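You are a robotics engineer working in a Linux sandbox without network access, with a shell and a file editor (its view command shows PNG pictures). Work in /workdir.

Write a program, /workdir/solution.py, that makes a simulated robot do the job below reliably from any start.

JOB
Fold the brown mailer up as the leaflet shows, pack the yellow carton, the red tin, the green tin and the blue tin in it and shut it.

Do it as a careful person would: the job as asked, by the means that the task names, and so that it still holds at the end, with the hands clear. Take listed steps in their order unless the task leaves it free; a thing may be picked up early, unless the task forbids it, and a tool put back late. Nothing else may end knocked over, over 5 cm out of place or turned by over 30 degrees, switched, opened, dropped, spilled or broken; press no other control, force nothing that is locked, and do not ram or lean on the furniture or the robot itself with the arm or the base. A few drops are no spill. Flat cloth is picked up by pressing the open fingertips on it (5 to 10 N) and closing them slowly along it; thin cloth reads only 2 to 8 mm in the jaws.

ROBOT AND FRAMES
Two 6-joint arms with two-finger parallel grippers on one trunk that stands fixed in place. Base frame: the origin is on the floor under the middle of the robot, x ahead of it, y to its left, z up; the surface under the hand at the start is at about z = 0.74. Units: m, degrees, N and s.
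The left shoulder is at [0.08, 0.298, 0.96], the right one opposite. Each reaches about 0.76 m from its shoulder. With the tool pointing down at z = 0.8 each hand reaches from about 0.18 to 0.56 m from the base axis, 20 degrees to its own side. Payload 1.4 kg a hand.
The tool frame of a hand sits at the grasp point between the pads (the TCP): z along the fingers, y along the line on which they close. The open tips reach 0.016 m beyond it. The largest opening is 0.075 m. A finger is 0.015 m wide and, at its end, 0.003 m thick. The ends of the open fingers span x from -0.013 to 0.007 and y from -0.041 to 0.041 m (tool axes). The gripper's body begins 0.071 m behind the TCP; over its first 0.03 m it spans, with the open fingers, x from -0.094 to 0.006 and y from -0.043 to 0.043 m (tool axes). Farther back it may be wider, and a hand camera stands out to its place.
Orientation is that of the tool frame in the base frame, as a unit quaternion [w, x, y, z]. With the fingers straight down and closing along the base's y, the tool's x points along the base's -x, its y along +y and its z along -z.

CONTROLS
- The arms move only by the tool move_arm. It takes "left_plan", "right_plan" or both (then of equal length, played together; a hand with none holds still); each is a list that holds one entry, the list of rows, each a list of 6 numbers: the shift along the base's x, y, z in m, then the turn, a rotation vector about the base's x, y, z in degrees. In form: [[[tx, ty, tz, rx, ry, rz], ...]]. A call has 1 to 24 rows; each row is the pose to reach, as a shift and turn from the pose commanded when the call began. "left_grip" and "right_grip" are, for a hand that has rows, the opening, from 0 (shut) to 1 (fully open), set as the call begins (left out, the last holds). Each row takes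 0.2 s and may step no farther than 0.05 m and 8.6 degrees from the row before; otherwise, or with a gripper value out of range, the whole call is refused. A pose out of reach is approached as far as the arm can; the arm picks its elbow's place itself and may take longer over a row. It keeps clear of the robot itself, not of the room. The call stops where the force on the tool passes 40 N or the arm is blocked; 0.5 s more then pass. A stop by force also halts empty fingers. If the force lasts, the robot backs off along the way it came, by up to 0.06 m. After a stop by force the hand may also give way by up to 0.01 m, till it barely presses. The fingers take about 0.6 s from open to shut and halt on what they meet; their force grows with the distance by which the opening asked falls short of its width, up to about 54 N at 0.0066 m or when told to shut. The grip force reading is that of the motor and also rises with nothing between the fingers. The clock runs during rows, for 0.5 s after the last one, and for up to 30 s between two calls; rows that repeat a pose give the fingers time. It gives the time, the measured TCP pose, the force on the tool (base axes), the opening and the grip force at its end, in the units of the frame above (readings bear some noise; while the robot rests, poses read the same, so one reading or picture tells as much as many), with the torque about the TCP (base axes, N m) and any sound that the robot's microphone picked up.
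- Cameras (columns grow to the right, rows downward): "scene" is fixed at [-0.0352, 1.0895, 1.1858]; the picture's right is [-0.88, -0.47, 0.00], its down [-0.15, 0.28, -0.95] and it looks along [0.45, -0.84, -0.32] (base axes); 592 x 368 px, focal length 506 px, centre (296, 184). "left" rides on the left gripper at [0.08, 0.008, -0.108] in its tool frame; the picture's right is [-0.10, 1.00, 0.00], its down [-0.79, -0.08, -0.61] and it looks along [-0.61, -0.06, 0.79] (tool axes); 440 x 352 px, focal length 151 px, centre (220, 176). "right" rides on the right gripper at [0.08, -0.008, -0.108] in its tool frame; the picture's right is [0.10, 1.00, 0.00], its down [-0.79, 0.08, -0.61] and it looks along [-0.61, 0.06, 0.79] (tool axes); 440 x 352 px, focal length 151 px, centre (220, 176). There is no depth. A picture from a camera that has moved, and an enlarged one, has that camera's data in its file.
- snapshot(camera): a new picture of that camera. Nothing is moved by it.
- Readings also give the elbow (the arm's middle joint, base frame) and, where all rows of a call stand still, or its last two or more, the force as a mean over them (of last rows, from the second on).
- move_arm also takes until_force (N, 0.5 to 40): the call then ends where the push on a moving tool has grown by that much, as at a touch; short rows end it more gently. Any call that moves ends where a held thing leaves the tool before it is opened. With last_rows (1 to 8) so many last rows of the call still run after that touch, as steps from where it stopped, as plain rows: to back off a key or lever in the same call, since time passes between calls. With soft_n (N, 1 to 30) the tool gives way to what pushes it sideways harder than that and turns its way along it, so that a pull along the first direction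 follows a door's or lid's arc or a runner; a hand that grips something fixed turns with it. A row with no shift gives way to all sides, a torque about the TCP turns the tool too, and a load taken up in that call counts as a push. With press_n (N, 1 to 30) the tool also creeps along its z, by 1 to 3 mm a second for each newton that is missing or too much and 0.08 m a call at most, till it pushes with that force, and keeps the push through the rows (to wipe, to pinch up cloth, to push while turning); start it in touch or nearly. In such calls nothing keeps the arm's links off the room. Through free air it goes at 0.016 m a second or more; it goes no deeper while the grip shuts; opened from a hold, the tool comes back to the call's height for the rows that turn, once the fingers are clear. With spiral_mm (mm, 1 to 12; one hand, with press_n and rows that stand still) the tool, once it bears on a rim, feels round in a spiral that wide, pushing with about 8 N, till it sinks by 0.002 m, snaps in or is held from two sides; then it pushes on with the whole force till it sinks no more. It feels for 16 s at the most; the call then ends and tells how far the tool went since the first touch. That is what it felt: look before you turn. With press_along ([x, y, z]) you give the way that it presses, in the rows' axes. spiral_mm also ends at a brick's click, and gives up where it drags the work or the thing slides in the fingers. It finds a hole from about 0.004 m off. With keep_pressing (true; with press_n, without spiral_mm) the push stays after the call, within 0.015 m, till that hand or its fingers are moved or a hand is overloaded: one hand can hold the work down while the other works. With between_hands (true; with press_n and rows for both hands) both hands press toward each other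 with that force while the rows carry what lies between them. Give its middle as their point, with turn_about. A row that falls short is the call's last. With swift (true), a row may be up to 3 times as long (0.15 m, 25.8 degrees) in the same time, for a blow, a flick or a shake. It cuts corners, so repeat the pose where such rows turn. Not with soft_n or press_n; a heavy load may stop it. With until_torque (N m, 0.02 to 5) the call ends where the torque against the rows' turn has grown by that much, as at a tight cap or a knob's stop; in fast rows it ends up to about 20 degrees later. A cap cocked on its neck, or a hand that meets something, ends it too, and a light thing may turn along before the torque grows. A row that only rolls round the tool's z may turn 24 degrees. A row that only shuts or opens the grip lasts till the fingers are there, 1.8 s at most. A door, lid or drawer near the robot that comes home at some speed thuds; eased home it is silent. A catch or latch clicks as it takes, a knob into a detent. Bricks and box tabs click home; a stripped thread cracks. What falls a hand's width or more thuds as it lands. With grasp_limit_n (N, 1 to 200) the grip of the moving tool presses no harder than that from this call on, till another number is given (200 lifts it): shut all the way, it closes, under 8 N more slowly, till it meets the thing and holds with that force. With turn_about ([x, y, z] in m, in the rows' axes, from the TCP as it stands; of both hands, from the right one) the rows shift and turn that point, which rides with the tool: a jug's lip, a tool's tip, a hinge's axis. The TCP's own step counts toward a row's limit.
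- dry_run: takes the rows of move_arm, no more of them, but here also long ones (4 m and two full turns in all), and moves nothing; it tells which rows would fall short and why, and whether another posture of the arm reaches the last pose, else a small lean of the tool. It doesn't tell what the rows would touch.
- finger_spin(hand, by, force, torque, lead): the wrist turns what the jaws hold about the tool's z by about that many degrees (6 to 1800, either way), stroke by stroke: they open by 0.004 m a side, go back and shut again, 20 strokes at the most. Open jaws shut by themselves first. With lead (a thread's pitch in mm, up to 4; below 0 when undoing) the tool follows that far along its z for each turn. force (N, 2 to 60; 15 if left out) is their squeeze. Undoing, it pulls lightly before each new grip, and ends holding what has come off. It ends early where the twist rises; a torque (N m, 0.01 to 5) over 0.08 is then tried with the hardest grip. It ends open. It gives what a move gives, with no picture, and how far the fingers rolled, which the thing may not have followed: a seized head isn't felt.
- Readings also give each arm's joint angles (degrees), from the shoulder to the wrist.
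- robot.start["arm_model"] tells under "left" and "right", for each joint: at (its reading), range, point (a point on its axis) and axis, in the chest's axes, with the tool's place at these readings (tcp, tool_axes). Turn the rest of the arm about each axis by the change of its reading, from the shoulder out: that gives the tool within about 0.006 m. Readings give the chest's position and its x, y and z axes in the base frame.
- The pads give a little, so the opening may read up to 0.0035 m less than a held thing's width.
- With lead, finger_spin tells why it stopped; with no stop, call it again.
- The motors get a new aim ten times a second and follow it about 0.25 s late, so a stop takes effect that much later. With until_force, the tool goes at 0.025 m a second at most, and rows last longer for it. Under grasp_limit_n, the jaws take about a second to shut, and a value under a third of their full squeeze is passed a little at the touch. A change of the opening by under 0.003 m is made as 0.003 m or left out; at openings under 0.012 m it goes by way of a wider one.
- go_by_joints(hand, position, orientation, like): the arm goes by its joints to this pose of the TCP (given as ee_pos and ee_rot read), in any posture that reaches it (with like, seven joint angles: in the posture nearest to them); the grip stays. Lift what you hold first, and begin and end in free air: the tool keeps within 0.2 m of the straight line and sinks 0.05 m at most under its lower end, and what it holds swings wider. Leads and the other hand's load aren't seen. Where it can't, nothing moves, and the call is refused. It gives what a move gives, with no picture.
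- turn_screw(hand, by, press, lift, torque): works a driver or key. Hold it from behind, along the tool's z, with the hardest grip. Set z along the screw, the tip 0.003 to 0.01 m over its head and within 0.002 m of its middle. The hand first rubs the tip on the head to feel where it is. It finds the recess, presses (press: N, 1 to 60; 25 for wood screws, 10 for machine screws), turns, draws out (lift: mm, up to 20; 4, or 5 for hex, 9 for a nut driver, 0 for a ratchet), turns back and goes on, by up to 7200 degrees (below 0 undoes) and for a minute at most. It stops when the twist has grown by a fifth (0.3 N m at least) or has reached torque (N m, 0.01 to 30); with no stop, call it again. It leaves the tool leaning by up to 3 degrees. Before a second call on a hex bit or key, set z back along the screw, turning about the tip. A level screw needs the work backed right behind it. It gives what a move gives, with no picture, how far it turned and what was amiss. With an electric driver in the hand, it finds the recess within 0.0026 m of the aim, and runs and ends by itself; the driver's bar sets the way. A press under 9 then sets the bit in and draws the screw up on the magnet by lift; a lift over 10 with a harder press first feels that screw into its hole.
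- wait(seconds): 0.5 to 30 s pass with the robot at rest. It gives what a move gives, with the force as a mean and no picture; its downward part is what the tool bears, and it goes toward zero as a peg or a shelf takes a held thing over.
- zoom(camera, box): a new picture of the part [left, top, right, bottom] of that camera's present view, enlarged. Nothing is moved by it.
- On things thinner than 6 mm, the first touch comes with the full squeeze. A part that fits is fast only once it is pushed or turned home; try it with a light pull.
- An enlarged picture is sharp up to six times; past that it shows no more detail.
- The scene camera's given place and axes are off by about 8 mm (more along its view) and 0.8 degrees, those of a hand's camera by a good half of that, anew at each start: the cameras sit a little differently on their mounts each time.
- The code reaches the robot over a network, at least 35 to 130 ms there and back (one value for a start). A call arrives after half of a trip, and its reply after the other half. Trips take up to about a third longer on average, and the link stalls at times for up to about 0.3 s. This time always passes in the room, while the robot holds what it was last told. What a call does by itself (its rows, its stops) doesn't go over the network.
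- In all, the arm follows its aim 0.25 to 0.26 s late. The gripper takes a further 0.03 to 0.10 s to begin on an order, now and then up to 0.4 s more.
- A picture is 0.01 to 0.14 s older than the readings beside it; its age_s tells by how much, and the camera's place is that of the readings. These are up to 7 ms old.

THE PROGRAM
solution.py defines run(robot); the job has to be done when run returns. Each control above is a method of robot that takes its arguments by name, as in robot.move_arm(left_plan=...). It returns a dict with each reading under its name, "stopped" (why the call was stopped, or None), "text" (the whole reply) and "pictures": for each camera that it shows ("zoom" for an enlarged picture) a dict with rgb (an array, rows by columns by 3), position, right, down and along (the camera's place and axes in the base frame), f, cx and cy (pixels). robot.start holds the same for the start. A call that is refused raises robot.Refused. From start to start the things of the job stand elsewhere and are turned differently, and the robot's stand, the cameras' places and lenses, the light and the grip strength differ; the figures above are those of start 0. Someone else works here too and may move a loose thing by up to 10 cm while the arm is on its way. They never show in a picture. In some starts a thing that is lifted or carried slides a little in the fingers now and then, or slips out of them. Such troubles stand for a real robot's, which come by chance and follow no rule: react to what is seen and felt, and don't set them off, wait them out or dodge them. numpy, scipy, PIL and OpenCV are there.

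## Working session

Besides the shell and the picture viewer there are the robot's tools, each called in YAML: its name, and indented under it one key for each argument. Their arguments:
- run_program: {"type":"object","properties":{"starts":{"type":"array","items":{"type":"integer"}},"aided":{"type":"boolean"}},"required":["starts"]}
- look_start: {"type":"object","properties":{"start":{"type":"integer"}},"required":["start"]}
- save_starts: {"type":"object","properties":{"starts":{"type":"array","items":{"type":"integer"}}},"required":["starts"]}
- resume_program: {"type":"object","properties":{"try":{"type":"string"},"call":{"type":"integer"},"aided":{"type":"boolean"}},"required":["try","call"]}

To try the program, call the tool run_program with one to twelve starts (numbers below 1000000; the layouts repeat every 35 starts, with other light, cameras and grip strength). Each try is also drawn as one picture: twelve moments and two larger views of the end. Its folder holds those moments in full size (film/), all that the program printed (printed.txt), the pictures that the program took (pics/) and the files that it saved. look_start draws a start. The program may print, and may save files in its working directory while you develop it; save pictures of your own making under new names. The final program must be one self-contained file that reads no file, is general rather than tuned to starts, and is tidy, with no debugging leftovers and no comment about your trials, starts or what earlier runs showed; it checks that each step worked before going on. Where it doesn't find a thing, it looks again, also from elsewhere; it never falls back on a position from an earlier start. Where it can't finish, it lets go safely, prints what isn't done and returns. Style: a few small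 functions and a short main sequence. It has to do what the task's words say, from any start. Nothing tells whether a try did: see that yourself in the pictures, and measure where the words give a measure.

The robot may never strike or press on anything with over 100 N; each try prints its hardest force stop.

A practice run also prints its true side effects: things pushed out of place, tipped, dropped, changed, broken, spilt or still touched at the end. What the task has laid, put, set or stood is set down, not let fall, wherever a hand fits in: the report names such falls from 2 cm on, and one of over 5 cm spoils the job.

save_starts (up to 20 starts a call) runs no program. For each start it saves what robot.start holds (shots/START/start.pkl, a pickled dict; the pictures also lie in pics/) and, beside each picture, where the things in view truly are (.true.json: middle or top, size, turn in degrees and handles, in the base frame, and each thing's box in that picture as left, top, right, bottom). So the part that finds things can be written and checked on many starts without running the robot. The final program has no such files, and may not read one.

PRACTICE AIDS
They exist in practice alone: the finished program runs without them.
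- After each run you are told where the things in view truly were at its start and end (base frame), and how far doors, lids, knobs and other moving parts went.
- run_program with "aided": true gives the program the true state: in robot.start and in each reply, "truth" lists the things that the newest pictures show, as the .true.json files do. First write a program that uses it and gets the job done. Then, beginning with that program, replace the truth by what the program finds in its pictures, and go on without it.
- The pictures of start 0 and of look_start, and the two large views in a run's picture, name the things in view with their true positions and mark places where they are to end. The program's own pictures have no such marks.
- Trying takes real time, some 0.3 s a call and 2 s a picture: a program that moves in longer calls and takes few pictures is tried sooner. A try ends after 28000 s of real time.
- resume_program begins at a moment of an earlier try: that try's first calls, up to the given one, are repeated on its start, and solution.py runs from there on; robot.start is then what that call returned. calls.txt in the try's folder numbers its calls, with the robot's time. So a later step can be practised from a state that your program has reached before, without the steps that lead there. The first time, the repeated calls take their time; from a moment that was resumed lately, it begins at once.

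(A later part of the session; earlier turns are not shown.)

```bash
cd /workdir && cat src/60_calibrate.py src/70_strokes.py src/75_goods.py
```

```text
# ---------------------------------------------------------------- learning where the hands truly are

FINGERTIP = np.array([0.005, 0.0394, 0.0155])
ERROR_SIZES = np.array([2, 2, 2, 3, 3, 3, 8, 8, 8, 1, 1, 1, 8, 8, 8, 0.5, 0.5, 0.5])


def calibration_postures(cell, arm, count):
    """Postures, as unlike each other as may be, from which the hand's camera sees much of the flat blank."""
    draw = cell.random.uniform
    tools = np.array([cell.mailer.place @ pose([draw(-0.08, 0.15), draw(-0.08, 0.18) * arm.side, draw(0.1, 0.19)],
                                               rot(Y, draw(-30, 25)) @ rot(X, draw(-45, 15) * arm.side)
                                               @ rot(Z, draw(-100, 100)) @ DOWN) for _ in range(1500)])
    joints = arm.joints_for(tools)
    local = inv(tools @ arm.eye) @ cell.mailer.place @ np.c_[EDGE_POINT[~EDGE_CREASE], np.ones((~EDGE_CREASE).sum())].T
    seen = ((np.abs(local[:, 0]) < 1.3 * local[:, 2]) & (local[:, 1] > -local[:, 2]) & (local[:, 1] < 0)).mean(1)
    joints = joints[(joint_room(joints) > 8) & (joints[:, 2] > 40) & (seen > 0.4)][:200]
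    joints = joints[cell.gaps(arm, joints) > 0.05]
    chosen = [joints[np.linalg.norm(joints - arm.q, axis=1).argmin()]]
    while len(chosen) < count:
        chosen.append(joints[np.linalg.norm((joints[:, None] - chosen) * [2, 1, 1, 1, 1.5, 0.6], axis=2).min(1).argmax()])
    ordered = [chosen.pop(0)]
    while chosen:
        ordered.append(chosen.pop(int(np.abs(np.array(chosen) - ordered[-1]).max(1).argmin())))
    return ordered


def fit_arms(cell, sightings):
    """Fit both arms' errors and the blank's place to sightings (arm, joints, camera pose on the blank)."""
    arms, guess = list(cell.arms.values()), cell.mailer.place

    def place(x):
        return shifted(guess, np.r_[x[:2] / 1000, 0, 0, 0, x[2]])

    def misses(x):
        errors = dict(zip(arms, x[3:].reshape(2, -1)))
        rows = [offset(arm.tool_at(q, errors[arm]), place(x) @ camera @ inv(arm.eye)) * np.repeat([1000, 7], 3)
                for arm, q, camera in sightings]
        return np.r_[np.ravel(rows), x[:3] / 30, x[3:] / np.tile(ERROR_SIZES, 2)]

    fit = least_squares(misses, np.r_[0, 0, 0, arms[0].errors, arms[1].errors], loss='soft_l1', f_scale=2, max_nfev=12)
    for arm, errors in zip(arms, fit.x[3:].reshape(2, -1)):
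        arm.errors = errors
    cell.mailer = Mailer(place(fit.x))
    return np.median(np.abs(fit.fun[:6 * len(sightings)]))


def fingertip_in(view, expected):
    """The pixel of the dark fingertip that points up in the picture near the expected pixel."""
    grey = view.rgb.mean(2)
    finger = (np.abs(view.warmth) < 0.1) & (grey < 130)
    _, labels, stats, _ = cv2.connectedComponentsWithStats(cv2.morphologyEx(finger.astype(np.uint8), cv2.MORPH_OPEN, np.ones((3, 3))))
    bottom = labels[-2][labels[-2] > 0]
    if not len(bottom):
        return None
    rows, columns = np.nonzero(labels == np.bincount(bottom).argmax())
    top, middle = rows.min(), int(columns[rows <= rows.min() + 4].mean())
    if np.hypot(middle - expected[0], top - expected[1]) > 100 or top < 12 or not 20 < middle < grey.shape[1] - 20:
        return None
    patch = grey[top - 10:top + 12, middle - 16:middle + 17]
    bright, dark = np.median(patch[:5]), np.median(patch[-5:, 14:19])
    if bright < dark + 40:
        return None
    cover = np.clip((bright - patch) / (bright - dark) * 1.6 - 0.3, 0, 1)
    depth = cover.sum(0).max()
    end = cover[len(cover) - int(depth):][:6].sum(0)
    return np.array([middle - 16 + end @ np.arange(len(end)) / end.sum(), top + 11.5 - depth])


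def find_fingertips(cell, arm):
    """Correct the camera's place on the hand by where it sees the open fingertips against the card."""
    tips, found = FINGERTIP * [[1, 1, 1], [1, -1, 1]], []
    for tip in tips:
        local = apply(inv(arm.mount), tip)
        u, v = 151 * local[:2] / local[2] + [220, 176]
        view = cell.view(arm, [u - 40, v - 32, u + 40, v + 32])
        view.camera = arm.mount
        pixel = fingertip_in(view, view.project(tip))
        if pixel is None:
            return False
        found.append(unit(view.rays(pixel)))
    aside = [np.eye(3) - np.outer(ray, ray) for ray in found]
    arm.eye = pose(np.linalg.solve(sum(aside), sum(a @ tip for a, tip in zip(aside, tips))), arm.mount[:3, :3])
    return True


def tips_over_card(cell, arm):
    for tip in FINGERTIP * [[1, 1, 1], [1, -1, 1]]:
        around = apply(arm.tool, tip + 0.012 * np.array([X, -X, Y, -Y]))
        if np.isinf(cell.mailer.hits(arm.camera[:3, 3], around).min(1)).any():
            return False
    return True


def calibrate(cell):
    """Look at the flat blank from many postures, and so learn the errors of both arms and of the scene camera."""
    sightings = []
    for arm in cell.arms.values():
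        cell.park(cell.other(arm))
        tips_found = False
        for q in calibration_postures(cell, arm, 9):
            cell.travel(arm, arm.tool_at(q), FULL_GAP)
            view = cell.view(arm, doubt=(15, 4))
            rough = find_blank([view], angle(*cell.mailer.place[[1, 0], 0]) + np.arange(-10, 11, 2))[0]
            if fit_mailer([view], rough, slide=(0.01, 0.01)).agree > 100:
                sightings.append((arm, arm.q, inv(rough.place) @ view.camera))
                scatter = fit_arms(cell, sightings)
            if not tips_found and tips_over_card(cell, arm):
                tips_found = find_fingertips(cell, arm)
        print(arm.name, tips_found, len(sightings), scatter, arm.errors, (arm.eye - arm.mount)[:3, 3] * 1000)
    fit_mailer([cell.scene], cell.mailer, slide=(0.01, 0.01), reaches=(25, 25, 16, 8, 8, 6, 4, 3, 3))
    cell.sightings = sightings


# ---------------------------------------------------------------- planning strokes

def touch(R, point, normal, tip=TIP):
    """Tool poses that lay the fingertips on a surface at this point; the normal points to the fingers' side."""
    return pose(point + (np.abs(normal @ R) @ TIP_HALF)[..., None] * normal - R @ tip, R)


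def choices(*families):
    """Every mix of some families of values, with its cost; a family maps values to costs."""
    for mix in itertools.product(*[family.items() for family in families]):
        yield *[value for value, _ in mix], sum(cost for _, cost in mix)


def near(best, step, count, cost):
    """A family of values round the best one, which cost more with each step."""
    return {best + i * step: abs(i) * cost for i in range(-count, count + 1)}


class Stroke:
    """A way of one tool, with the shape that the mailer has at each of its poses."""

    def __init__(self, arm, tools, shapes, gaps, score):
        self.arm, self.tools, self.shapes, self.gaps, self.score = arm, tools, shapes, gaps, score

    def balls(self):
        balls = [coarse(self.arm.balls(q, gap)) for q, gap in zip(self.arm.joints_for(self.tools), self.gaps)]
        return [np.concatenate(part) for part in zip(*balls)]


def rank(cell, arm, ways, shapes, gap=0, touched=(), ignored=(), beside=None, count=1, depth=0.03):
    """The best of these ways (pairs of cost and poses): within reach, with room all round, and cheap.

    The last `depth` of the fingers may meet the touched panels. beside holds balls to keep clear of.
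    """
    cost, tools = (np.array(column) for column in zip(*ways))
    joints, gap = arm.joints_for(tools), np.broadcast_to(gap, len(shapes))
    reach = joint_room(joints).min(1) - np.maximum(np.abs(np.diff(joints, axis=1)).max((1, 2), initial=0) - 90, 0)
    cost = cost + np.maximum(15 - reach, 0) * 0.5
    order, strokes = [i for i in np.argsort(cost, kind='stable') if reach[i] > 3], []
    others = [name for name in PANELS if name not in touched and name not in ignored]
    for first in range(0, len(order), 40):
        keep = np.array(order[first:first + 40])
        if len(strokes) >= count and strokes[count - 1].score > 12 - cost[keep[0]]:
            break
        room = np.full(len(keep), 0.012)
        for step in np.argsort(np.arange(len(shapes)) % 3, kind='stable'):
            centres, radii = balls = arm.balls(joints[keep, step], gap[step])
            back = np.r_[np.tile(TIP[2] - FINGER[:, 2], 2), np.ones(len(radii) - 2 * len(FINGER))]
            gaps = [cell.fixed_gaps(balls), (centres[..., 2] - TABLE - radii)[:, back > 0.03].min(1) * 2,
                    (shapes[step].clearance(centres[:, back > depth], touched) - radii[back > depth]).min(1),
                    (shapes[step].clearance(centres, others) - radii).min(1)]
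            if beside is not None:
                gaps.append((ball_gaps(coarse(balls), beside) - 0.014) / 2)
            room = np.min([room] + gaps, 0)
            keep, room = keep[room > 0], room[room > 0]
            if not len(keep):
                break
        strokes += [Stroke(arm, tools[i], shapes, gap, left * 1000 - cost[i]) for i, left in zip(keep, room)]
        strokes.sort(key=lambda stroke: -stroke.score)
    return strokes[:count]


def best(strokes, what):
    if not strokes:
        raise Failed(f'no way to {what}')
    return max(strokes, key=lambda stroke: stroke.score)


def flat_panels(shapes):
    return [name for name in PANELS if all(shape.frames[name][2, 2] > 0.995 for shape in shapes)]


def hold_ways(cell, arm, strokes, spots):
    """Ways for a hand to hold the base down at one of these spots (with their costs) through the strokes, and to leave."""
    shapes = [shape for stroke in strokes for shape in stroke.shapes[::-1]]
    place, beside = shapes[0].place, [np.concatenate(part) for part in zip(*[stroke.balls() for stroke in strokes])]
    turns = list(choices(near(0, 15, 12, 0), near(0, 12, 3, 1.5)))
    R, costs = np.array([rot(Z, spin) @ rot(Y, pitch) @ DOWN for spin, pitch, _ in turns]), np.array([cost for *_, cost in turns])
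    back, holds = pose(-np.r_[np.zeros(len(shapes)), 0.04, 0.08][:, None] * Z), []
    for gap in (FULL_GAP, 0.045):
        ways = []
        for (u, v), extra in spots.items():
            tips = [u, v, 0] + np.array([1, -1])[:, None, None] * R[:, :, 1] * (gap / 2 + 0.002)
            under = [name for name in flat_panels(shapes) if PANELS[name].beyond(np.array([u, v, 0])) < 0]
            borne = (PANELS[under[0]].beyond(tips) < -0.005).all(0)
            ways += [(cost + extra + 70 * (FULL_GAP - gap), place @ tool @ back)
                     for cost, tool in zip(costs[borne], touch(R[borne], np.array([u, v, CARD]), Z))]
        holds += rank(cell, arm, ways, shapes + shapes[:1] * 2, gap, flat_panels(shapes), beside=beside, depth=0.02)
    return holds


def with_hold(cell, strokes, spots, what, steps=None):
    """The best pair of one of these strokes and a hold by the other hand, for all of it or its first steps."""
    pairs = []
    for stroke in sorted(strokes, key=lambda stroke: -stroke.score):
        if pairs and stroke.score + 6 < max(pair[0] for pair in pairs):
            break
        held = Stroke(stroke.arm, stroke.tools[:steps], stroke.shapes[:steps], stroke.gaps[:steps], 0)
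        pairs += [(stroke.score + hold.score, stroke, hold) for hold in hold_ways(cell, cell.other(stroke.arm), [held], spots)]
    if not pairs:
        raise Failed(f'no way to {what}')
    return max(pairs, key=lambda pair: pair[0])[1:]


# ---------------------------------------------------------------- plain moves on the mailer

def approach(cell, arm, tool, grip=0, way=Z):
    """Come to just short of a pose along the given way."""
    cell.travel(arm, moved(tool, 0.03 * way), grip)
    cell.follow(arm, [moved(tool, 0.008 * way)], rest=1)
    cell.settle(arm)


def press_down(cell, arm, tool, force, at=TIP):
    """From just above, press the fingertips down at this pose. Returns how much higher they rest."""
    arm.push_at, arm.push = at, -2 * Z
    cell.follow(arm, [moved(tool, -0.001 * Z)], pace=0.004, rest=1)
    arm.push = -7 * Z
    cell.follow(arm, [tool], rest=1)
    higher = apply(arm.tool, at)[2] - apply(tool, at)[2]
    for share in (0.6, 1):
        arm.push = -max(share * force, 7) * Z
        cell.follow(arm, [moved(tool, higher * Z)], rest=1)
    return higher


def hold_down(cell, hold, force=22):
    approach(cell, hold.arm, hold.tools[0], hold.gaps[0])
    press_down(cell, hold.arm, hold.tools[0], force)


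def let_go(cell, arm, way=0.025 * Z):
    arm.slacken()
    cell.follow(arm, [arm.aim, moved(arm.aim, way)], pace=0.015)


def drag(cell, goal):
    """Slide the blank to a place with one fingertip pressed on each side panel."""
    start, shapes = cell.mailer.place, [Mailer(blend(cell.mailer.place, goal, t), cell.mailer.angles) for t in np.linspace(0, 1, 7)]
    strokes = {}
    for arm in cell.arms.values():
        ways = [(cost, [shape.place @ touch(leaning(lean, toward, spin), np.array([u, v * arm.side, CARD]), Z) for shape in shapes])
                for u, v, lean, toward, spin, cost in choices(near(0, 0.04, 1, 2), near(0.135, 0.06, 1, 2), {0: 0, 15: 3},
                                                              near(0, 90, 2, 0), near(0, 30, 5, 0))]
        beside = next(iter(strokes.values())).balls() if strokes else None
        strokes[arm] = best(rank(cell, arm, ways, shapes, touched=flat_panels(shapes), beside=beside, depth=0.02), 'slide the blank')
    cell.park(cell.arms['right'])
    for arm, stroke in strokes.items():
        approach(cell, arm, stroke.tools[0])
    for arm, stroke in strokes.items():
        stroke.tools = moved(stroke.tools, press_down(cell, arm, stroke.tools[0], 9) * Z)
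    for steps in ([1, 2], [3, 4], [5, 6], [6]):
        for arm, stroke in strokes.items():
            arm.push = -9 * Z + 3 * unit(apply(stroke.tools[-1], TIP) - apply(stroke.tools[0], TIP))
        cell.follow_both({arm: stroke.tools[steps] for arm, stroke in strokes.items()})
        for arm in strokes:
            cell.make_up(arm, [1, 1, 0, 1, 1, 1])
    for arm in strokes:
        arm.slacken()
    cell.follow_both({arm: [arm.aim, moved(arm.aim, 0.03 * Z)] for arm in strokes}, pace=0.015)
    cell.mailer = shapes[-1]


# ---------------------------------------------------------------- moving the goods

PAD = np.array([-0.001, 0, 0.008])


def grasps(item):
    """Costs and poses of the tool on an item, in the item's axes."""
    spins = near(0, 15, 12, 0) if item.round else {0: 0, 180: 0}
    for spin, pitch, roll, cost in choices(spins, near(0, 12, 3, 2), near(0, 8, 2, 5)):
        R = rot(Z, spin) @ rot(X, roll) @ rot(Y, pitch) @ DOWN
        lowest = np.abs(R[2]) @ [TIP_HALF[0], item.size[1] / 2 + 0.009, TIP[2] - PAD[2]]
        yield cost, pose(max(lowest + 0.003, 0.011) * Z - R @ PAD, R)


def opening(item):
    return item.size[1] + 0.018


def plan_move(cell, item, targets):
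    """The best stroke that takes an item to one of the targets (pairs of cost and place): over it, on it, over and on the target."""
    holds, strokes = list(grasps(item)), []
    costs, tools = (np.array(column) for column in zip(*holds))
    cell.items.pop(item.name, None)
    for arm in cell.arms.values():
        ways = [(cost, [moved(tool, 0.05 * Z), tool]) for cost, tool in zip(costs, item.place @ tools)]
        for take in rank(cell, arm, ways, [cell.mailer] * 2, FULL_GAP, ignored=flat_panels([cell.mailer]), count=8):
            hold = inv(item.place) @ take.tools[1]
            ways = [(cost - take.score + 12, [moved(place @ hold, rise * Z) for rise in (0.08, 0.04, 0)]) for cost, place in targets]
            for put in rank(cell, arm, ways, [cell.mailer] * 3, item.size[1] + 0.006, touched=['base'], depth=0.02):
                strokes.append(Stroke(arm, np.concatenate([take.tools, put.tools[::2]]), None, opening(item), put.score))
    cell.items[item.name] = item
    return strokes


def move_item(cell, item, targets):
    stroke = best(plan_move(cell, item, targets), 'move the ' + item.name)
    arm, (over, on, above, down) = stroke.arm, stroke.tools
    print('move', item.name, arm.name, stroke.score, xyyaw(down), on[:3, 2])
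    cell.travel(arm, over, FULL_GAP)
    cell.make_up(arm)
    seen, miss = find_item(cell.view(arm), item.name)
    print('  seen', miss * 1000, xyyaw(seen.place), xyyaw(item.place))
    cell.items.pop(item.name)
    cell.follow(arm, [moved(on, 0.01 * Z)], pace=0.012, rest=1)
    cell.make_up(arm)
    cell.follow(arm, [on], rest=1)
    cell.follow(arm, [on], grip=0, rest=5, grasp_limit_n=12)
    print('  gap', arm.gap, (arm.tool - on)[:3, 3] * 1000)
    hold = inv(item.place) @ on
    cell.follow(arm, [over], pace=0.012)
    cell.travel(arm, above)
    cell.make_up(arm)
    cell.follow(arm, [moved(down, 0.012 * Z)], pace=0.012, rest=1)
    cell.make_up(arm)
    cell.follow(arm, [moved(down, -0.001 * Z)], pace=0.005, rest=1)
    cell.follow(arm, [down], grip=item.size[1] + 0.008, rest=2, grasp_limit_n=200)
    cell.follow(arm, [above], pace=0.015)
    cell.items[item.name] = Item(item.name, down @ inv(hold))
```

```bash
cd /workdir && cat src/80_folding.py
```

```text
# ---------------------------------------------------------------- folding

def pry_ways(cell, arm, name, width, alongs):
    """Ways to pinch a flat panel between its edge and the card behind its crease, and to roll it up."""
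    mailer, strokes = cell.mailer, []
    out, axis = mailer.way(name, PANELS[name].out), mailer.way(name, PANELS[name].axis)
    for roll in (50, 42, 36, 30):
        rolls, ways = np.linspace(-1.5, roll, 5), []
        for along, lean, sign, cost in choices(alongs, near(0, 8, 5, 2), {1: 0, -1: 0}):
            point = mailer.point(name, along, width - 0.069, CARD / 2)
            start = touch(rot(out, lean) @ axes(-Z, np.cross(sign * out, -Z)), point, Z, TIP - sign * 0.0355 * Y)
            ways.append((cost + (50 - roll) / 2, [turn_about(point, axis, a) @ start for a in rolls]))
        shapes = [mailer.folded({name: max(a, 0) * 1.1}) for a in rolls]
        strokes += rank(cell, arm, ways, shapes, FULL_GAP, list(PANELS), depth=0.02)
    return strokes


def pry_up(cell, name, width, alongs):
    """Give a flat panel a lasting bend, so that a finger fits under it."""
    stroke = best([way for arm in cell.arms.values() for way in pry_ways(cell, arm, name, width, alongs)], 'pry up the ' + name)
    arm, start, roll = stroke.arm, stroke.tools[0], distance(*stroke.tools[[0, -1]])[1]
    out, axis = cell.mailer.way(name, PANELS[name].out), cell.mailer.way(name, PANELS[name].axis)
    inward = -np.sign(start[:3, 1] @ out) * Y
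    print('pry', name, arm.name, stroke.score, roll, start[:3, 2])
    cell.park(cell.other(arm))
    approach(cell, arm, start, FULL_GAP)
    press_down(cell, arm, start, 24)
    start, arm.lead, arm.push_at = arm.tool, np.zeros(6), TIP + 0.015 * inward
    cell.follow(arm, [start], rest=1)
    print(arm.force, arm.gap, tips(cell, arm))
    cell.follow(arm, [start], grip=0.05, rest=5, grasp_limit_n=14)
    print(arm.force, arm.gap, tips(cell, arm))
    start, arm.push_at = arm.tool, TIP + arm.gap / 2 * inward
    tools = [turn_about(apply(start, arm.push_at), axis, a) @ start for a in np.linspace(0, roll, 5)]
    for tool, force in zip(tools[1:], (22, 18, 15, 15)):
        arm.push = -force * Z
        cell.follow(arm, [tool], pace=0.005)
        print(arm.force, arm.gap, tips(cell, arm), tang(cell, name))
    cell.follow(arm, tools[2:3], pace=0.006)
    arm.slacken()
    cell.follow(arm, [arm.aim, moved(arm.aim, 0.002 * Z)], grip=FULL_GAP, rest=2, grasp_limit_n=200)
    let_go(cell, arm, -0.04 * arm.tool[:3, 2])


def lay_on(shape, name, turn, along, out):
    """The pose in which the shut fingers touch a panel's outer face, with their tips as near as may be to this point."""
    normal = -shape.way(name, Z)
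    tool = touch(shape.place[:3, :3] @ turn, shape.point(name, along, out, -CARD / 2), normal)
    balls = hand_balls(0)[:2 * len(FINGER)]
    local = apply(inv(shape.frames[name]) @ tool, balls[:, :3])
    return moved(tool, normal * (local[:, 2] + balls[:, 3])[PANELS[name].beyond(local) < 0.001].max(initial=0))


def skim(mailer, turn, u, v):
    """The pose with the fingertips just clear of the table at this place."""
    return touch(mailer.place[:3, :3] @ turn, apply(mailer.place, [u, v, 0.003]), Z)


def lid_lift_ways(cell, arm):
    """Ways to slip the shut fingers under a wing from the side, up to its root, and to lift the lid by it."""
    mailer, side = cell.mailer, arm.side
    shapes = [mailer.folded({'back': bend, 'lid': 0.15 * bend}) for bend in (0, 0, 0, 15, 35, 60, 88)]
    ways = []
    for lean, turned, cost in choices(near(55, 5, 1, 2), near(0, 12, 2, 1.5)):
        turn = leaning(lean, side * (90 + turned), 90 - 90 * side)
        entry = [skim(mailer, turn, 0.195, side * v) for v in (0.156, 0.12, 0.088)]
        ways.append((cost, entry + [moved(entry[2], shape.point('lid', 0, 0.0664) - shapes[0].point('lid', 0, 0.0664))
                                    for shape in shapes[3:]]))
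    return rank(cell, arm, ways, shapes, touched=['lid', 'back'], ignored=[arm.name + ' wing'], count=3)


def back_wall_ways(cell, arm):
    """Ways to bring the shut fingers behind the half-raised lid from the side, and to fold the back wall far over."""
    mailer, side, rest = cell.mailer, arm.side, cell.mailer.angles['back']
    bends = [rest, rest, *np.linspace(rest + 8, 154, 8)]
    shapes = [mailer.folded({'back': bend, 'lid': 4 * (bend > rest)}) for bend in bends]
    ways = []
    for lean, toward, spin, cost in choices(near(52, 6, 1, 0), near(65, 15, 3, 0), near(0, 30, 6, 0)):
        path = [lay_on(shape, 'lid', leaning(np.interp(bend, (90, 154), (lean, 28)), side * toward, spin), side * 0.073, 0.018)
                for shape, bend in zip(shapes, bends)]
        aside = [moved(path[0], mailer.way('lid', [0, side * v, -0.008])) for v in (0.05, 0)]
        ways.append((cost, aside + path[2:]))
    return rank(cell, arm, ways, shapes, touched=['lid', 'back', arm.name + ' wing'], count=3, depth=0.04)


def front_wall_ways(cell, arm):
    """Ways to slip the shut fingers under the front wall's edge, and to carry it up and over."""
    mailer, rest = cell.mailer, cell.mailer.angles['front']
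    bends = [rest, rest, *np.linspace(rest + 10, 130, 7), 143, 154]
    shapes = [mailer.folded({'front': bend}) for bend in bends]
    edge = apply(inv(mailer.place), mailer.point('front', 0, 0.0646))[0]
    ways = []
    for along, lean, turned, spin, cost in choices(near(arm.side * 0.045, 0.03, 1, 1), near(52, 6, 2, 2.5), near(0, 12, 3, 1.5),
                                                   {0: 0, 180: 0}):
        turns = [leaning(np.interp(bend, (60, 138), (lean, 35)), 180 + turned, spin) for bend in bends]
        ways.append((cost, [skim(mailer, turns[0], edge + u, along) for u in (-0.008, min(rest / 2500, 0.012))]
                     + [lay_on(shape, 'front', turn, along, 0.0646 - min(bend / 2000, 0.018))
                        for shape, turn, bend in zip(shapes[2:], turns[2:], bends[2:])]))
    return rank(cell, arm, ways, shapes, touched=['front'], depth=0.075, count=3)


def sweep(cell, stroke, free, dwell=10, most=1, way=Z):
    """Play a stroke whose first poses meet no load, stay at its end while the crease sets, and ease off again."""
    arm, tools = stroke.arm, stroke.tools
    approach(cell, arm, tools[0], way=way)
    cell.follow(arm, tools[:free], pace=0.006)
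    for tool in tools[free:]:
        why = cell.shove(arm, [tool], most)
        print('  ', arm.force, arm.lead, cell.other(arm).force, why)
        peek(cell, 'step')
    cell.follow(arm, tools[-1:], rest=1)
    cell.robot.wait(seconds=dwell)
    peek(cell, 'end')
    arm.slacken()


def ear_ways(cell, arm, end):
    """Ways to push an ear round its crease with the shut fingertips, low down and from the side."""
    mailer, name, sign = cell.mailer, f'{arm.name} {end} ear', -1 if end == 'front' else 1
    rest = mailer.angles[name]
    bends = [rest, rest, *np.linspace(rest + 20, 146, 6)]
    shapes, ways = [mailer.folded({name: bend}) for bend in bends], []
    for lean, first, last, spin, cost in choices(near(46, 8, 2, 0.7), near(58, 13, 2, 0.7), near(105, 15, 1, 1), near(0, 30, 6, 0)):
        turns = [leaning(lean, arm.side * (90 - sign * (90 - toward)), spin + arm.side * sign * (first - toward) * 0.7)
                 for toward in np.interp(bends, (0, 140), (first, last))]
        path = [lay_on(shape, name, turn, -sign * 0.017, 0.04) for shape, turn in zip(shapes, turns)]
        ways.append((cost, [moved(path[0], mailer.way(name, -0.008 * Z))] + path[1:]))
    return rank(cell, arm, ways, shapes, touched=[name], count=3, depth=0.04)


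def upright_ways(cell, arm, name):
    """Ways to push the front or back wall upright from outside."""
    mailer, sign = cell.mailer, -1 if name == 'front' else 1
    shapes, ways = [mailer.folded({name: bend}) for bend in (min(mailer.angles[name], 84) - 8, 84, 93)], []
    for along, lean, toward, spin, cost in choices(near(0.065, 0.015, 1, 1), near(25, 12, 2, 0.7), near(50, 25, 2, 0.5), near(0, 30, 6, 0)):
        turn = leaning(lean, arm.side * (90 - sign * (90 - toward)), spin)
        ways.append((cost, [lay_on(shape, name, turn, arm.side * along, 0.045) for shape in shapes]))
    return rank(cell, arm, ways, [mailer] + shapes[1:], touched=[name], count=3, depth=0.04)


def flap_ways(cell, arm, name, point, bend, lid_leans=(0,)):
    """Ways to pinch a wing or the tuck at this point of the blank, and to turn it round its crease."""
    mailer, strokes = cell.mailer, []
    shares = np.r_[0, np.linspace(0, 1, int(abs(bend - mailer.angles[name]) / 22) + 2)]
    for lean in lid_leans:
        shapes = [mailer.folded({name: mailer.angles[name] * (1 - t) + bend * t, 'lid': mailer.angles['lid'] + lean * t}) for t in shares]
        ways = []
        for slant, sign, cost in choices(near(15, 15, 4, 0.5), {1: 0, -1: 0}):
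            z = rot(Z, slant * np.sign(point[1])) @ -X
            R = axes(z, np.cross(sign * Z, z))
            grip = pose([*point, CARD / 2] - R @ TIP, R)
            ways.append((cost + abs(lean) / 10, [mailer.frames[name] @ grip @ pose(-0.035 * Z)] + [shape.frames[name] @ grip for shape in shapes[1:]]))
        strokes += rank(cell, arm, ways, shapes, [0.03, 0.03] + [0.003] * (len(shapes) - 2), ignored=[name], count=2)
    return strokes


def turn_flap(cell, stroke, dwell=8):
    arm, tools = stroke.arm, stroke.tools
    cell.travel(arm, tools[0], 0.03, exact=True)
    cell.follow(arm, tools[1:2], rest=1)
    cell.follow(arm, tools[1:2], grip=0, rest=4, grasp_limit_n=30)
    print('  gap', arm.gap)
    cell.shove(arm, tools[2:], 0.5)
    cell.robot.wait(seconds=dwell)
    peek(cell, 'turned')
    back = 1 + int(round((len(tools) - 2) * 0.6))
    cell.follow(arm, tools[back:][::-1])
    cell.follow(arm, [arm.aim], grip=0.03, rest=2, grasp_limit_n=200)
    let_go(cell, arm, -0.05 * arm.tool[:3, 2])


def side_shape(mailer, side, outer, rolled):
    """The mailer with a side wall raised and its inner wall rolled over."""
    ears = {f'{side} {end} ear': max(mailer.angles[f'{side} {end} ear'], min(outer, 90)) for end in ('front', 'back')}
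    top = np.interp(rolled, (20, 60, 125, 180), (0, 12, 14, 60))
    return mailer.folded({side + ' outer': outer, side + ' top': top, side + ' inner': rolled - top} | ears)


def side_wall_ways(cell, arm):
    """Ways to slip the shut fingers under an inner wall, raise the side, open them astride it and roll it over."""
    mailer, side, name = cell.mailer, arm.side, arm.name + ' inner'
    rest = mailer.angles[name]
    outer = [0, 0, 10, 24, 43, 64, 78, 85, 85, 85, 86, 87, 88, 89, 90]
    rolled = [rest, rest, 30, 42, 46, 47, 54, 68, 88, 106, 122, 138, 152, 164, 174]
    leans = [54, 54, 54, 52, 46, 40, 34, 30, 30, 26, 20, 14, 8, 3, 0]
    gaps = np.array([0, 0, 0, 0, 18, 38, 58, 75, 75, 0, 0, 0, 0, 0, 0]) / 1000
    shapes = [side_shape(mailer, arm.name, *angles) for angles in zip(outer, rolled)]
    points = np.array([apply(inv(mailer.place), shape.point(name, 0, 0.051, -CARD / 2 - 0.002)) for shape in shapes])
    gaps[9:] = (np.array([114, 111, 109, 108, 107, 106]) / 1000 - side * points[9:, 1]) / cosd(np.array(leans[9:]))
    edge = abs(apply(inv(mailer.place), mailer.point(name, 0, 0.0633))[1])
    ways = []
    for along, pitch, cost in choices(near(0, 0.01, 3, 1.5), {0: 0, 7: 1, 14: 2, 21: 3.5, 28: 5}):
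        turns = [rot(Y, -pitch * (1 - lean / 54)) @ leaning(lean, side * 90, 90 - 90 * side) for lean in leans]
        path = [skim(mailer, turns[0], along, side * (edge + v)) for v in (0.008, -0.009)]
        path += [lay_on(shape, name, turn, along, 0.051) for shape, turn in zip(shapes[2:4], turns[2:4])]
        path += [mailer.place @ pose(point + along * X - turn @ (TIP - side * gap / 2 * Y), turn)
                 for point, turn, gap in zip(points[4:], turns[4:], gaps[4:])]
        ways.append((cost, path))
    return rank(cell, arm, ways, shapes, gaps, [name], depth=0.075, count=3,
                ignored=[f'{arm.name} {part}' for part in ('outer', 'top', 'front ear', 'back ear')])
```

```bash
cd /workdir && cat dev/harness.py dev/lib.py dev/e8.py dev/e6.py dev/e9.py dev/e10.py dev/e11.py dev/t.py dev/t2.py dev/sheet.py
```

```text
import pickle, time, traceback, os
np.set_printoptions(precision=1, suppress=True, linewidth=200)
LOG = []
TRUE_NAMES = {'front wall': 'front', 'back wall': 'back', 'lid': 'lid'}
for _s in SIDE:
    TRUE_NAMES.update({_s + ' front ear': _s + ' front ear', _s + ' back ear': _s + ' back ear', _s + ' lid wing': _s + ' wing',
                       _s + ' outer wall': _s + ' outer', _s + ' wall top': _s + ' top', _s + ' inner wall': _s + ' inner'})
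def short(n): return ''.join(w[0] for w in n.split()).upper() if ' ' in n else n
def true_angles(truth):
    return {TRUE_NAMES.get(t['name'][13:], 'tuck'): t['now'] for t in truth or [] if 'now' in t}
def xyyaw(T): return np.array([T[0, 3] * 1000, T[1, 3] * 1000, angle(T[1, 0], T[0, 0])])
def fmt(a, least=1.5): return ' '.join(f'{short(k)}={v:.0f}' for k, v in a.items() if abs(v) > least)
class Spy:
    def __init__(self, robot):
        self._r, self.start, self.Refused, self.n, self.cell, self.truth = robot, robot.start, robot.Refused, 0, None, None
    def __getattr__(self, name):
        def call(**kw):
            r = getattr(self._r, name)(**kw); self.n += 1
            if r.get('pictures'): self.truth = r.get('truth')
            c = self.cell
            for line in r['text'].split('\n'):
                if any(w in line for w in ('click', 'thud', 'crack', 'sound', 'heard')): print('   SOUND', self.n, line)
            e = dict(n=self.n, name=name, kw=kw, r=dict(r))
            if c is not None and r.get('pictures') and c.mailer is not None:
                e['tools'] = {h: a.tool for h, a in c.arms.items()}; e['cams'] = {h: a.camera for h, a in c.arms.items()}; e['cams']['scene'] = c.scene.camera
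                e['mailer'] = (c.mailer.place, dict(c.mailer.angles)); e['q'] = {h: a.q for h, a in c.arms.items()}
            LOG.append(e)
            return r
        return call
def state_of(cell):
    return dict(arms={h: dict(a.__dict__) for h, a in cell.arms.items()}, n=cell.robot.n, mailer=(cell.mailer.place, cell.mailer.angles),
                scene=dict(cell.scene.__dict__), items={k: dict(v.__dict__) for k, v in cell.items.items()},
                rest={k: v for k, v in cell.__dict__.items() if k not in ('robot', 'arms', 'scene', 'mailer', 'items', 'sightings')})
def mark(cell, name):
    pickle.dump(state_of(cell), open(f'state_{name}.pkl', 'wb')); print(f'== {name}: call {cell.robot.n}')
def restore(spy, path):
    s = pickle.load(open(path, 'rb')); cell = Cell.__new__(Cell); cell.__dict__.update(s['rest']); cell.robot = spy; spy.n = s['n']
    def make(cls, d):
        o = cls.__new__(cls); o.__dict__.update(d); return o
    cell.arms = {h: make(Arm, d) for h, d in s['arms'].items()}; cell.scene = make(View, s['scene']); cell.mailer = Mailer(*s['mailer'])
    cell.items = {k: make(Item, d) for k, d in s['items'].items()}; spy.cell = cell
    for a in cell.arms.values():
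        if not hasattr(a,'goal'): a.slacken()
    return cell
def scene_zoom(cell, p=None, width=0.42):
    s = cell.scene; p = cell.mailer.place[:3, 3] + [0, 0, 0.04] if p is None else p
    u, v = s.project(p); w = s.f * width / apply(inv(s.camera), p)[2] / 2; h = w * 368 / 592
    u = np.clip(u, w, 592 - w); v = np.clip(v, h, 368 - h)
    return View(cell.robot.zoom(camera='scene', box=[int(u - w), int(v - h), int(u + w), int(v + h)])['pictures']['zoom'], s.camera, (0.3, 0.03))
def true_place(truth):
    m = [t for t in truth or [] if t['name'] == 'brown mailer']
    return (np.array([m[0]['centre'][0] * 1000, m[0]['centre'][1] * 1000, (m[0]['yaw'] + 270) % 360 - 180, m[0]['centre'][2] * 1000, m[0]['tilt']])) if m else None
def peek(cell, tag, p=None, width=0.42):
    v = scene_zoom(cell, p, width); t = cell.robot.truth
    print(f'[{cell.robot.n}] {tag}: {true_place(t)} {fmt(true_angles(t))}')
    return v
def run(robot):
    spy = Spy(robot)
    try:
        experiment(spy)
    except Exception:
        print(traceback.format_exc(limit=-3))
    finally:
        pickle.dump(LOG, open('log.pkl', 'wb'))
def pick(cell, arm, paths, gap=0):
    """paths: dict name -> list of tool poses; choose by room."""
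    best=None
    other=cell.other(arm)
    for k,p in paths.items():
        q=arm.joints_for(np.array(p)); b=arm.balls(q,gap)
        s=min(joint_room(q).min()/400, cell.fixed_gaps(b).min(), ball_gaps(coarse(b),coarse(other.balls(other.q))).min(),0.04)
        if best is None or s>best[0]+1e-4: best=(s,k,p)
    print('   pick',arm.name,best[1],f'{best[0]*1000:.0f}')
    return best[2]
def at(p,R,tip=TIP): return pose(np.asarray(p)-R@tip,R)
def up(T,d): return pose([0,0,d])@T
def patched(spy):
    cell = restore(spy,'/workdir/runs/008_start14/state_cal.pkl')
    for a in cell.arms.values(): a.eye=pose([0.0026,0,-0.0029])@a.eye
    return cell
def true_mailer(cell):
    p=true_place(cell.robot.truth)
    return p
def tang(cell,name,c=None,w=0.2):
    scene_zoom(cell,c,w); return true_angles(cell.robot.truth).get(name)
def resync(cell,bias=np.array([-4,-1,-0.5])):
    p=true_place(cell.robot.truth)[:3]+bias; cell.mailer=Mailer(on_table(p[0]/1000,p[1]/1000,p[2]),cell.mailer.angles)
def sync(cell,p=None):
    scene_zoom(cell,p); cell.mailer=cell.mailer.folded(true_angles(cell.robot.truth)); resync(cell)
def pinch_pose(shape,name,along,radius,slant,sign):
    out,axis=shape.way(name,PANELS[name].out),shape.way(name,PANELS[name].axis)
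    z=-out*cosd(slant)+axis*sind(slant); y=sign*shape.way(name,Z)
    R=np.stack([np.cross(y,z),y,z],-1)
    return pose(shape.point(name,along,radius)-R@TIP,R)
def true_items(cell):
    v=cell.robot.snapshot(camera='scene')
    for t in v['truth']:
        if t['name'] in GOODS: cell.items[t['name']]=Item(t['name'],on_table(t['centre'][0]-0.004,t['centre'][1]-0.001,t['yaw']))
def spots(us,vs,c=100): return {(u,v):abs(u-us[0])*c+abs(v-vs[0])*c for u in us for v in vs}
def vlook(cell,loose=None,slide=(15,5),scene=True,tag='look'):
    views=[cell.view(a) for a in cell.arms.values()]+([scene_zoom(cell,width=0.6)] if scene else [])
    M=fit_mailer(views,cell.mailer,loose,slide); t=cell.robot.truth
    print(f'[{cell.robot.n}] {tag}: seen {xyyaw(M.place)} {fmt(M.angles)} agree {M.agree} | true {true_place(t)} {fmt(true_angles(t))}')
    cell.mailer=M
def tsync(cell):
    cell.mailer=cell.mailer.folded(true_angles(cell.robot.truth))
def tips(cell,arm):
    T=inv(cell.mailer.place)@arm.tool
    return np.array([apply(T,TIP+s*arm.gap/2*Y)*1000 for s in (1,-1)]).ravel()
def all_true(cell):
    """Angles from all newest pictures."""
    t={}
    for e in LOG[-6:]:
        if e['r'].get('pictures'): t.update(true_angles(e['r'].get('truth')))
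    return t
def tlook(cell,guess={},scene=True):
    cell.mailer=cell.mailer.folded(guess)
    vlook(cell,{k:4 for k,v in cell.mailer.angles.items() if abs(v)>3},scene=scene)
    t=all_true(cell); print('      all true:',fmt(t)); cell.mailer=cell.mailer.folded({k:v for k,v in t.items()})
import glob,pickle,json,sys,os
for f in sorted(glob.glob('/workdir/src/*.py')): exec(open(f).read())
from PIL import Image
np.set_printoptions(precision=2,suppress=True,linewidth=200)
def rundir(run):
    return sorted(glob.glob('/workdir/runs/*'))[-1] if run=='last' else glob.glob('/workdir/runs/'+run+'*')[0]
def load(run='last'):
    return pickle.load(open(rundir(run)+'/log.pkl','rb'))
def shot(s):
    d=pickle.load(open(f'/workdir/shots/{s}/start.pkl','rb')); T={}
    for c in ('scene','left','right'):
        for t in json.load(open(f'/workdir/shots/{s}/pics/000_{c}.true.json'))['things']: T[t['name']]=t
    return d,T
def xyyaw(T): return np.array([T[0,3]*1000,T[1,3]*1000,angle(T[1,0],T[0,0])])
def why_not(cell, arm, ways, shapes, gap=0, touched=(), ignored=(), beside=None, count=1, depth=0.03, top=6):
    cost, tools = (np.array(column) for column in zip(*ways)); joints = arm.joints_for(tools); reach = joint_room(joints).min(1)
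    keep=np.nonzero(reach>3)[0][:1500]; print(len(ways),'ways',len(keep),'in reach; best reach',reach.max())
    if not len(keep):
        i=reach.argmax(); print(joints[i]); return []
    cats={}
    for step,shape in enumerate(shapes):
        centres, radii = balls = arm.balls(joints[keep, step], np.broadcast_to(gap,len(shapes))[step])
        back = np.r_[np.tile(TIP[2] - FINGER[:, 2], 2), np.ones(len(radii) - 2 * len(FINGER))]
        g={'fixed':cell.fixed_gaps(balls),'table':(centres[..., 2] - TABLE - radii)[:, back > 0.03].min(1) * 2}
        for n in PANELS:
            if n in ignored: continue
            m=back>depth if n in touched else back>-1
            g[n]=(shape.clearance(centres[:,m],[n])-radii[m]).min(1)
        if beside is not None: g['beside']=(ball_gaps(coarse(balls), beside) - 0.014) / 2
        for k,v in g.items(): cats[k,step]=v
    keys=list(cats); A=np.array([cats[k] for k in keys])*1000
    for j in np.argsort(-A.min(0))[:top]:
        o=np.argsort(A[:,j])[:4]; print(keep[j],'cost',cost[keep[j]],'reach %.0f'%reach[keep[j]],tools[keep[j],0,:3,2],tools[keep[j],0,:3,0],[(keys[i],round(A[i,j],1)) for i in o])
    return []
def experiment(spy):
    t0=time.time()
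    cell=Cell(spy); spy.cell=cell
    views=[cell.scene]+[View(spy.start['pictures'][h]) for h in SIDE]
    cell.mailer,share=find_blank(views); cell.leaflet=find_leaflet(cell.scene)
    calibrate(cell)
    vlook(cell)
    mark(cell,'cal'); print('real',time.time()-t0, time.time()%1000)
def experiment(spy):
    cell = patched(spy)
    for a in cell.arms.values(): a.load=np.zeros((0,4))
    cell.leaflet=find_leaflet(cell.scene); print(xyyaw(cell.leaflet))
    true_items(cell); print({k:xyyaw(v.place) for k,v in cell.items.items()})
    for a in cell.arms.values(): cell.park(a)
    for name,(x,y) in (('yellow carton',(0.42,-0.6)),('blue tin',(0.30,-0.6)),('green tin',(0.42,0.45))):
        move_item(cell,cell.items[name],[(0,on_table(x,y,a)) for a in range(0,360,30)])
    true_items(cell); print({k:xyyaw(v.place) for k,v in cell.items.items()})
    for a in cell.arms.values(): cell.park(a)
    mark(cell,'cleared')
    drag(cell,on_table(0.40,-0.06,-38)); peek(cell,'dragged')
    for a in cell.arms.values(): cell.park(a)
    M=fit_mailer([cell.view(a) for a in cell.arms.values()],cell.mailer,slide=(15,5)); print(xyyaw(M.place),M.agree); cell.mailer=M
    mark(cell,'dragged')
def experiment(spy):
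    cell = restore(spy,'/workdir/runs/039_start14/state_pried.pkl')
    cell.mailer=cell.mailer.folded({'right top':0,'right inner':0})
    side='right'
    pry_up(cell,side+' inner',0.0633+0.001,{0:0,-0.008:1})
    tlook(cell,{side+' inner':16})
    mark(cell,'pried')
    for side in SIDE:
        arm=cell.arms[side]
        ss=[best(ear_ways(cell,arm,e),'ear') for e in ('front','back')]
        h=best(hold_ways(cell,cell.other(arm),ss,spots((0,-0.02,0.02),(0,-0.03*arm.side,-0.06*arm.side))),'hold')
        print([s.score for s in ss],h.score,h.tools[0][:3,2],apply(inv(cell.mailer.place),apply(h.tools[0],TIP))*1000)
        cell.park(arm); hold_down(cell,h); print(h.arm.force,tips(cell,h.arm))
        for e in ('front','back'):
            s=best(ear_ways(cell,arm,e),'ear'); print(s.tools[0][:3,2],s.tools[-1][:3,2])
            sweep(cell,s,2,5,0.5,way=-s.tools[0][:3,2])
            cell.follow(arm,s.tools[-2:-6:-1]); let_go(cell,arm,-0.05*arm.tool[:3,2]); peek(cell,'released')
            tlook(cell,{f'{side} {e} ear':75},scene=False)
        let_go(cell,h.arm,-0.08*h.arm.tool[:3,2])
        mark(cell,side+'ears')
def experiment(spy):
    cell = restore(spy,'/workdir/runs/040_start14/state_rightears.pkl')
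    arm=cell.arms['left']
    s,h=with_hold(cell,side_wall_ways(cell,arm),spots((0,-0.02,0.02),(-0.03*arm.side,-0.06*arm.side)),'side')
    cell.park(arm); hold_down(cell,h); print(h.arm.force,tips(cell,h.arm))
    p=apply(cell.mailer.place,[0,0.1,0.06])
    def st(tag): print('  ',tips(cell,arm),arm.force,f'{arm.gap*1000:.1f}'); peek(cell,tag,p,0.25)
    approach(cell,arm,s.tools[0]); cell.follow(arm,s.tools[:2],pace=0.006)
    for i,(t,g) in enumerate(zip(s.tools[2:],s.gaps[2:])):
        why=cell.follow(arm,[t],grip=g,pace=0.008,grasp_limit_n=15); cell.make_up(arm,[1,1,i<6,1,1,1],0.5)
        if i>4: st('wrap')
        if i==6: mark(cell,'astride')
    mark(cell,'wrapped')
    cell.follow(arm,[t],grip=0,rest=5,grasp_limit_n=15); st('squeezed')
    cell.follow(arm,[moved(t,-0.004*Z)],rest=2); st('down')
    cell.follow(arm,[moved(t,-0.004*Z)],rest=4,grip=0,grasp_limit_n=30); st('hard')
    mark(cell,'hard')
    cell.follow(arm,[t],grip=0.02,rest=3,grasp_limit_n=200); st('eased')
def go(cell,arm,tools,most=1,look=False):
    for t in tools:
        why=cell.shove(arm,[t],most); print('  ',arm.force,cell.other(arm).force,offset(arm.tool,t)[:3]*1000,why)
        if look: peek(cell,'step')
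def show(cell,s,h): print(f'{s.score:.1f} {h.score:.1f}',s.tools[0][:3,2],h.tools[0][:3,2],apply(inv(cell.mailer.place),apply(h.tools[0],TIP))*1000,h.gaps[0])
def experiment(spy):
    cell = restore(spy,'/workdir/runs/048_start14/state_pried.pkl')
    arm=cell.arms['left']
    s,h=with_hold(cell,front_wall_ways(cell,arm),spots((0.04,0.055),(0,-0.04,0.04)),'front'); show(cell,s,h)
    cell.park(arm); hold_down(cell,h,24); print(h.arm.force,tips(cell,h.arm))
    approach(cell,arm,s.tools[0]); cell.follow(arm,s.tools[:2],pace=0.006); cell.shove(arm,s.tools[2:-2]); go(cell,arm,s.tools[[-2,-1,-1]],1.3,True)
    cell.robot.wait(seconds=10); peek(cell,'end'); arm.slacken()
    cell.follow(arm,s.tools[-2:-7:-1]); let_go(cell,arm,-0.06*arm.tool[:3,2]); let_go(cell,h.arm,-0.08*h.arm.tool[:3,2])
    tlook(cell,{'front':87,'left front ear':-12,'right front ear':-12})
    mark(cell,'front')
    arm=cell.arms['right']
    s,h=with_hold(cell,lid_lift_ways(cell,arm),spots((0,-0.015),(0.03,0.06,0)),'lid'); show(cell,s,h)
    cell.park(arm); hold_down(cell,h); print(h.arm.force,tips(cell,h.arm))
    approach(cell,arm,s.tools[0]); cell.follow(arm,s.tools[:3],pace=0.006); cell.shove(arm,s.tools[3:],0.5); cell.robot.wait(seconds=5); peek(cell,'lifted')
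    arm.slacken(); cell.follow(arm,s.tools[[5,4]]); let_go(cell,arm,-0.08*arm.tool[:3,2]); let_go(cell,h.arm,0.08*Z)
    tlook(cell,{'back':50,'right wing':25})
    mark(cell,'lifted')
    s,h=with_hold(cell,back_wall_ways(cell,arm),spots((0,0.02,-0.02),(0.19,0.205)),'back'); show(cell,s,h)
    hold_down(cell,h,24); print(h.arm.force,tips(cell,h.arm))
    approach(cell,arm,s.tools[0],way=-s.tools[0][:3,2]); cell.follow(arm,s.tools[:2],pace=0.006); cell.shove(arm,s.tools[2:-2]); go(cell,arm,s.tools[[-2,-1,-1]],1.3,True)
    cell.robot.wait(seconds=10); peek(cell,'end'); arm.slacken()
    cell.follow(arm,s.tools[-2:-7:-1]); let_go(cell,arm,-0.08*arm.tool[:3,2]); let_go(cell,h.arm,0.08*Z)
    tlook(cell,{'back':88,'left back ear':-15,'right back ear':-15})
    mark(cell,'back')
    goal=on_table(0.395,-0.06,0)
    for i in range(3):
        if np.max(np.divide(distance(cell.mailer.place,goal),(0.012,3)))<1: break
        drag(cell,goal); vlook(cell,{'back':2,'front':2,'lid':2},slide=(20,8))
    mark(cell,'pose2')
    for side in SIDE:
        pry_up(cell,side+' inner',0.0643,{0:0,-0.008:1})
        tlook(cell,{side+' inner':16})
    mark(cell,'inners')
    arm=cell.arms['right']
    s,h=with_hold(cell,flap_ways(cell,arm,'right wing',(0.218,-0.127),-24),spots((0,-0.02,0.02),(0.06,0.03)),'wing'); show(cell,s,h)
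    cell.park(arm); hold_down(cell,h); turn_flap(cell,s); let_go(cell,h.arm,0.08*Z); tlook(cell,{'right wing':-8})
    mark(cell,'wing')
exec(open('/workdir/dev/lib.py').read()); exec(open('/workdir/dev/harness.py').read()); exec(open('/workdir/dev/e11.py').read())
class R: start=None; Refused=Exception
cell=restore(Spy(R),'/workdir/runs/051_start14/state_inners.pkl')
L,Rr=cell.arms['left'],cell.arms['right']
print([s.score for s in flap_ways(cell,Rr,'right wing',(0.218,-0.127),-24)])
def r2(cell,arm,ways,shapes,*a,**k):
    for c,t in ways: q=arm.joints_for(np.array(t)); print(c,t[1][:3,2],t[1][:3,0],joint_room(q).min().round(),q[0],q[-1])
    return why_not(cell,arm,ways,shapes,*a,**k)
rank=r2
np.set_printoptions(precision=1)
flap_ways(cell,Rr,'right wing',(0.218,-0.127),-24)
exec(open('/workdir/dev/lib.py').read())
import re
L=load(sys.argv[1]); a,b=int(sys.argv[2]),int(sys.argv[3])
np.set_printoptions(precision=0,suppress=True)
for e in L:
    if a<=e['n']<=b and e['name']=='move_arm':
        r=e['r']; h='left' if 'left_plan' in e['kw'] else 'right'; p=e['kw'][h+'_plan'][0]
        print(e['n'],h,len(p),np.array(p[-1])*[1000,1000,1000,1,1,1],'->',np.array(r[h+'_ee_pos'])*1000,np.array(r[h+'_wrist_force']),np.array(r[h+'_joint angles'])[[0,1,3,4,5,6]],r['stopped'],[l[:150] for l in r['text'].split('\n') if not re.match(r'(left_|right_|t:|chest)',l) and l and 'done' not in l][:2] if len(sys.argv)>4 else '')
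import sys,glob,os
from PIL import Image,ImageDraw
def sheet(files,cols=3,w=592,out='/tmp/a.png'):
    ims=[Image.open(f).convert('RGB') for f in files]
    ims=[i.resize((w,int(i.height*w/i.width)),Image.LANCZOS) for i in ims]
    rows=[ims[i:i+cols] for i in range(0,len(ims),cols)]
    W=Image.new('RGB',(w*cols,sum(max(i.height for i in r) for r in rows)))
    y=0;k=0;d=ImageDraw.Draw(W)
    for r in rows:
        for j,i in enumerate(r):
            W.paste(i,(j*w,y)); d.text((j*w+3,y+3),os.path.basename(files[k])[:-4],fill=(255,255,0)); k+=1
        y+=max(i.height for i in r)
    W.save(out); print(W.size,len(files))
if __name__=='__main__':
    run=sorted(glob.glob('/workdir/runs/*'))[-1] if sys.argv[1]=='last' else glob.glob('/workdir/runs/'+sys.argv[1]+'*')[0]
    fs=[f for f in sorted(glob.glob(run+'/pics/*.png'),key=lambda f:int(os.path.basename(f).split('_')[0])) if not os.path.basename(f).startswith('000')]
    sl=slice(*[int(p) if p else None for p in sys.argv[2].split(':')]) if len(sys.argv)>2 else slice(None)
    sheet(fs[sl],int(sys.argv[3]) if len(sys.argv)>3 else 3,int(sys.argv[4]) if len(sys.argv)>4 else 592)
```

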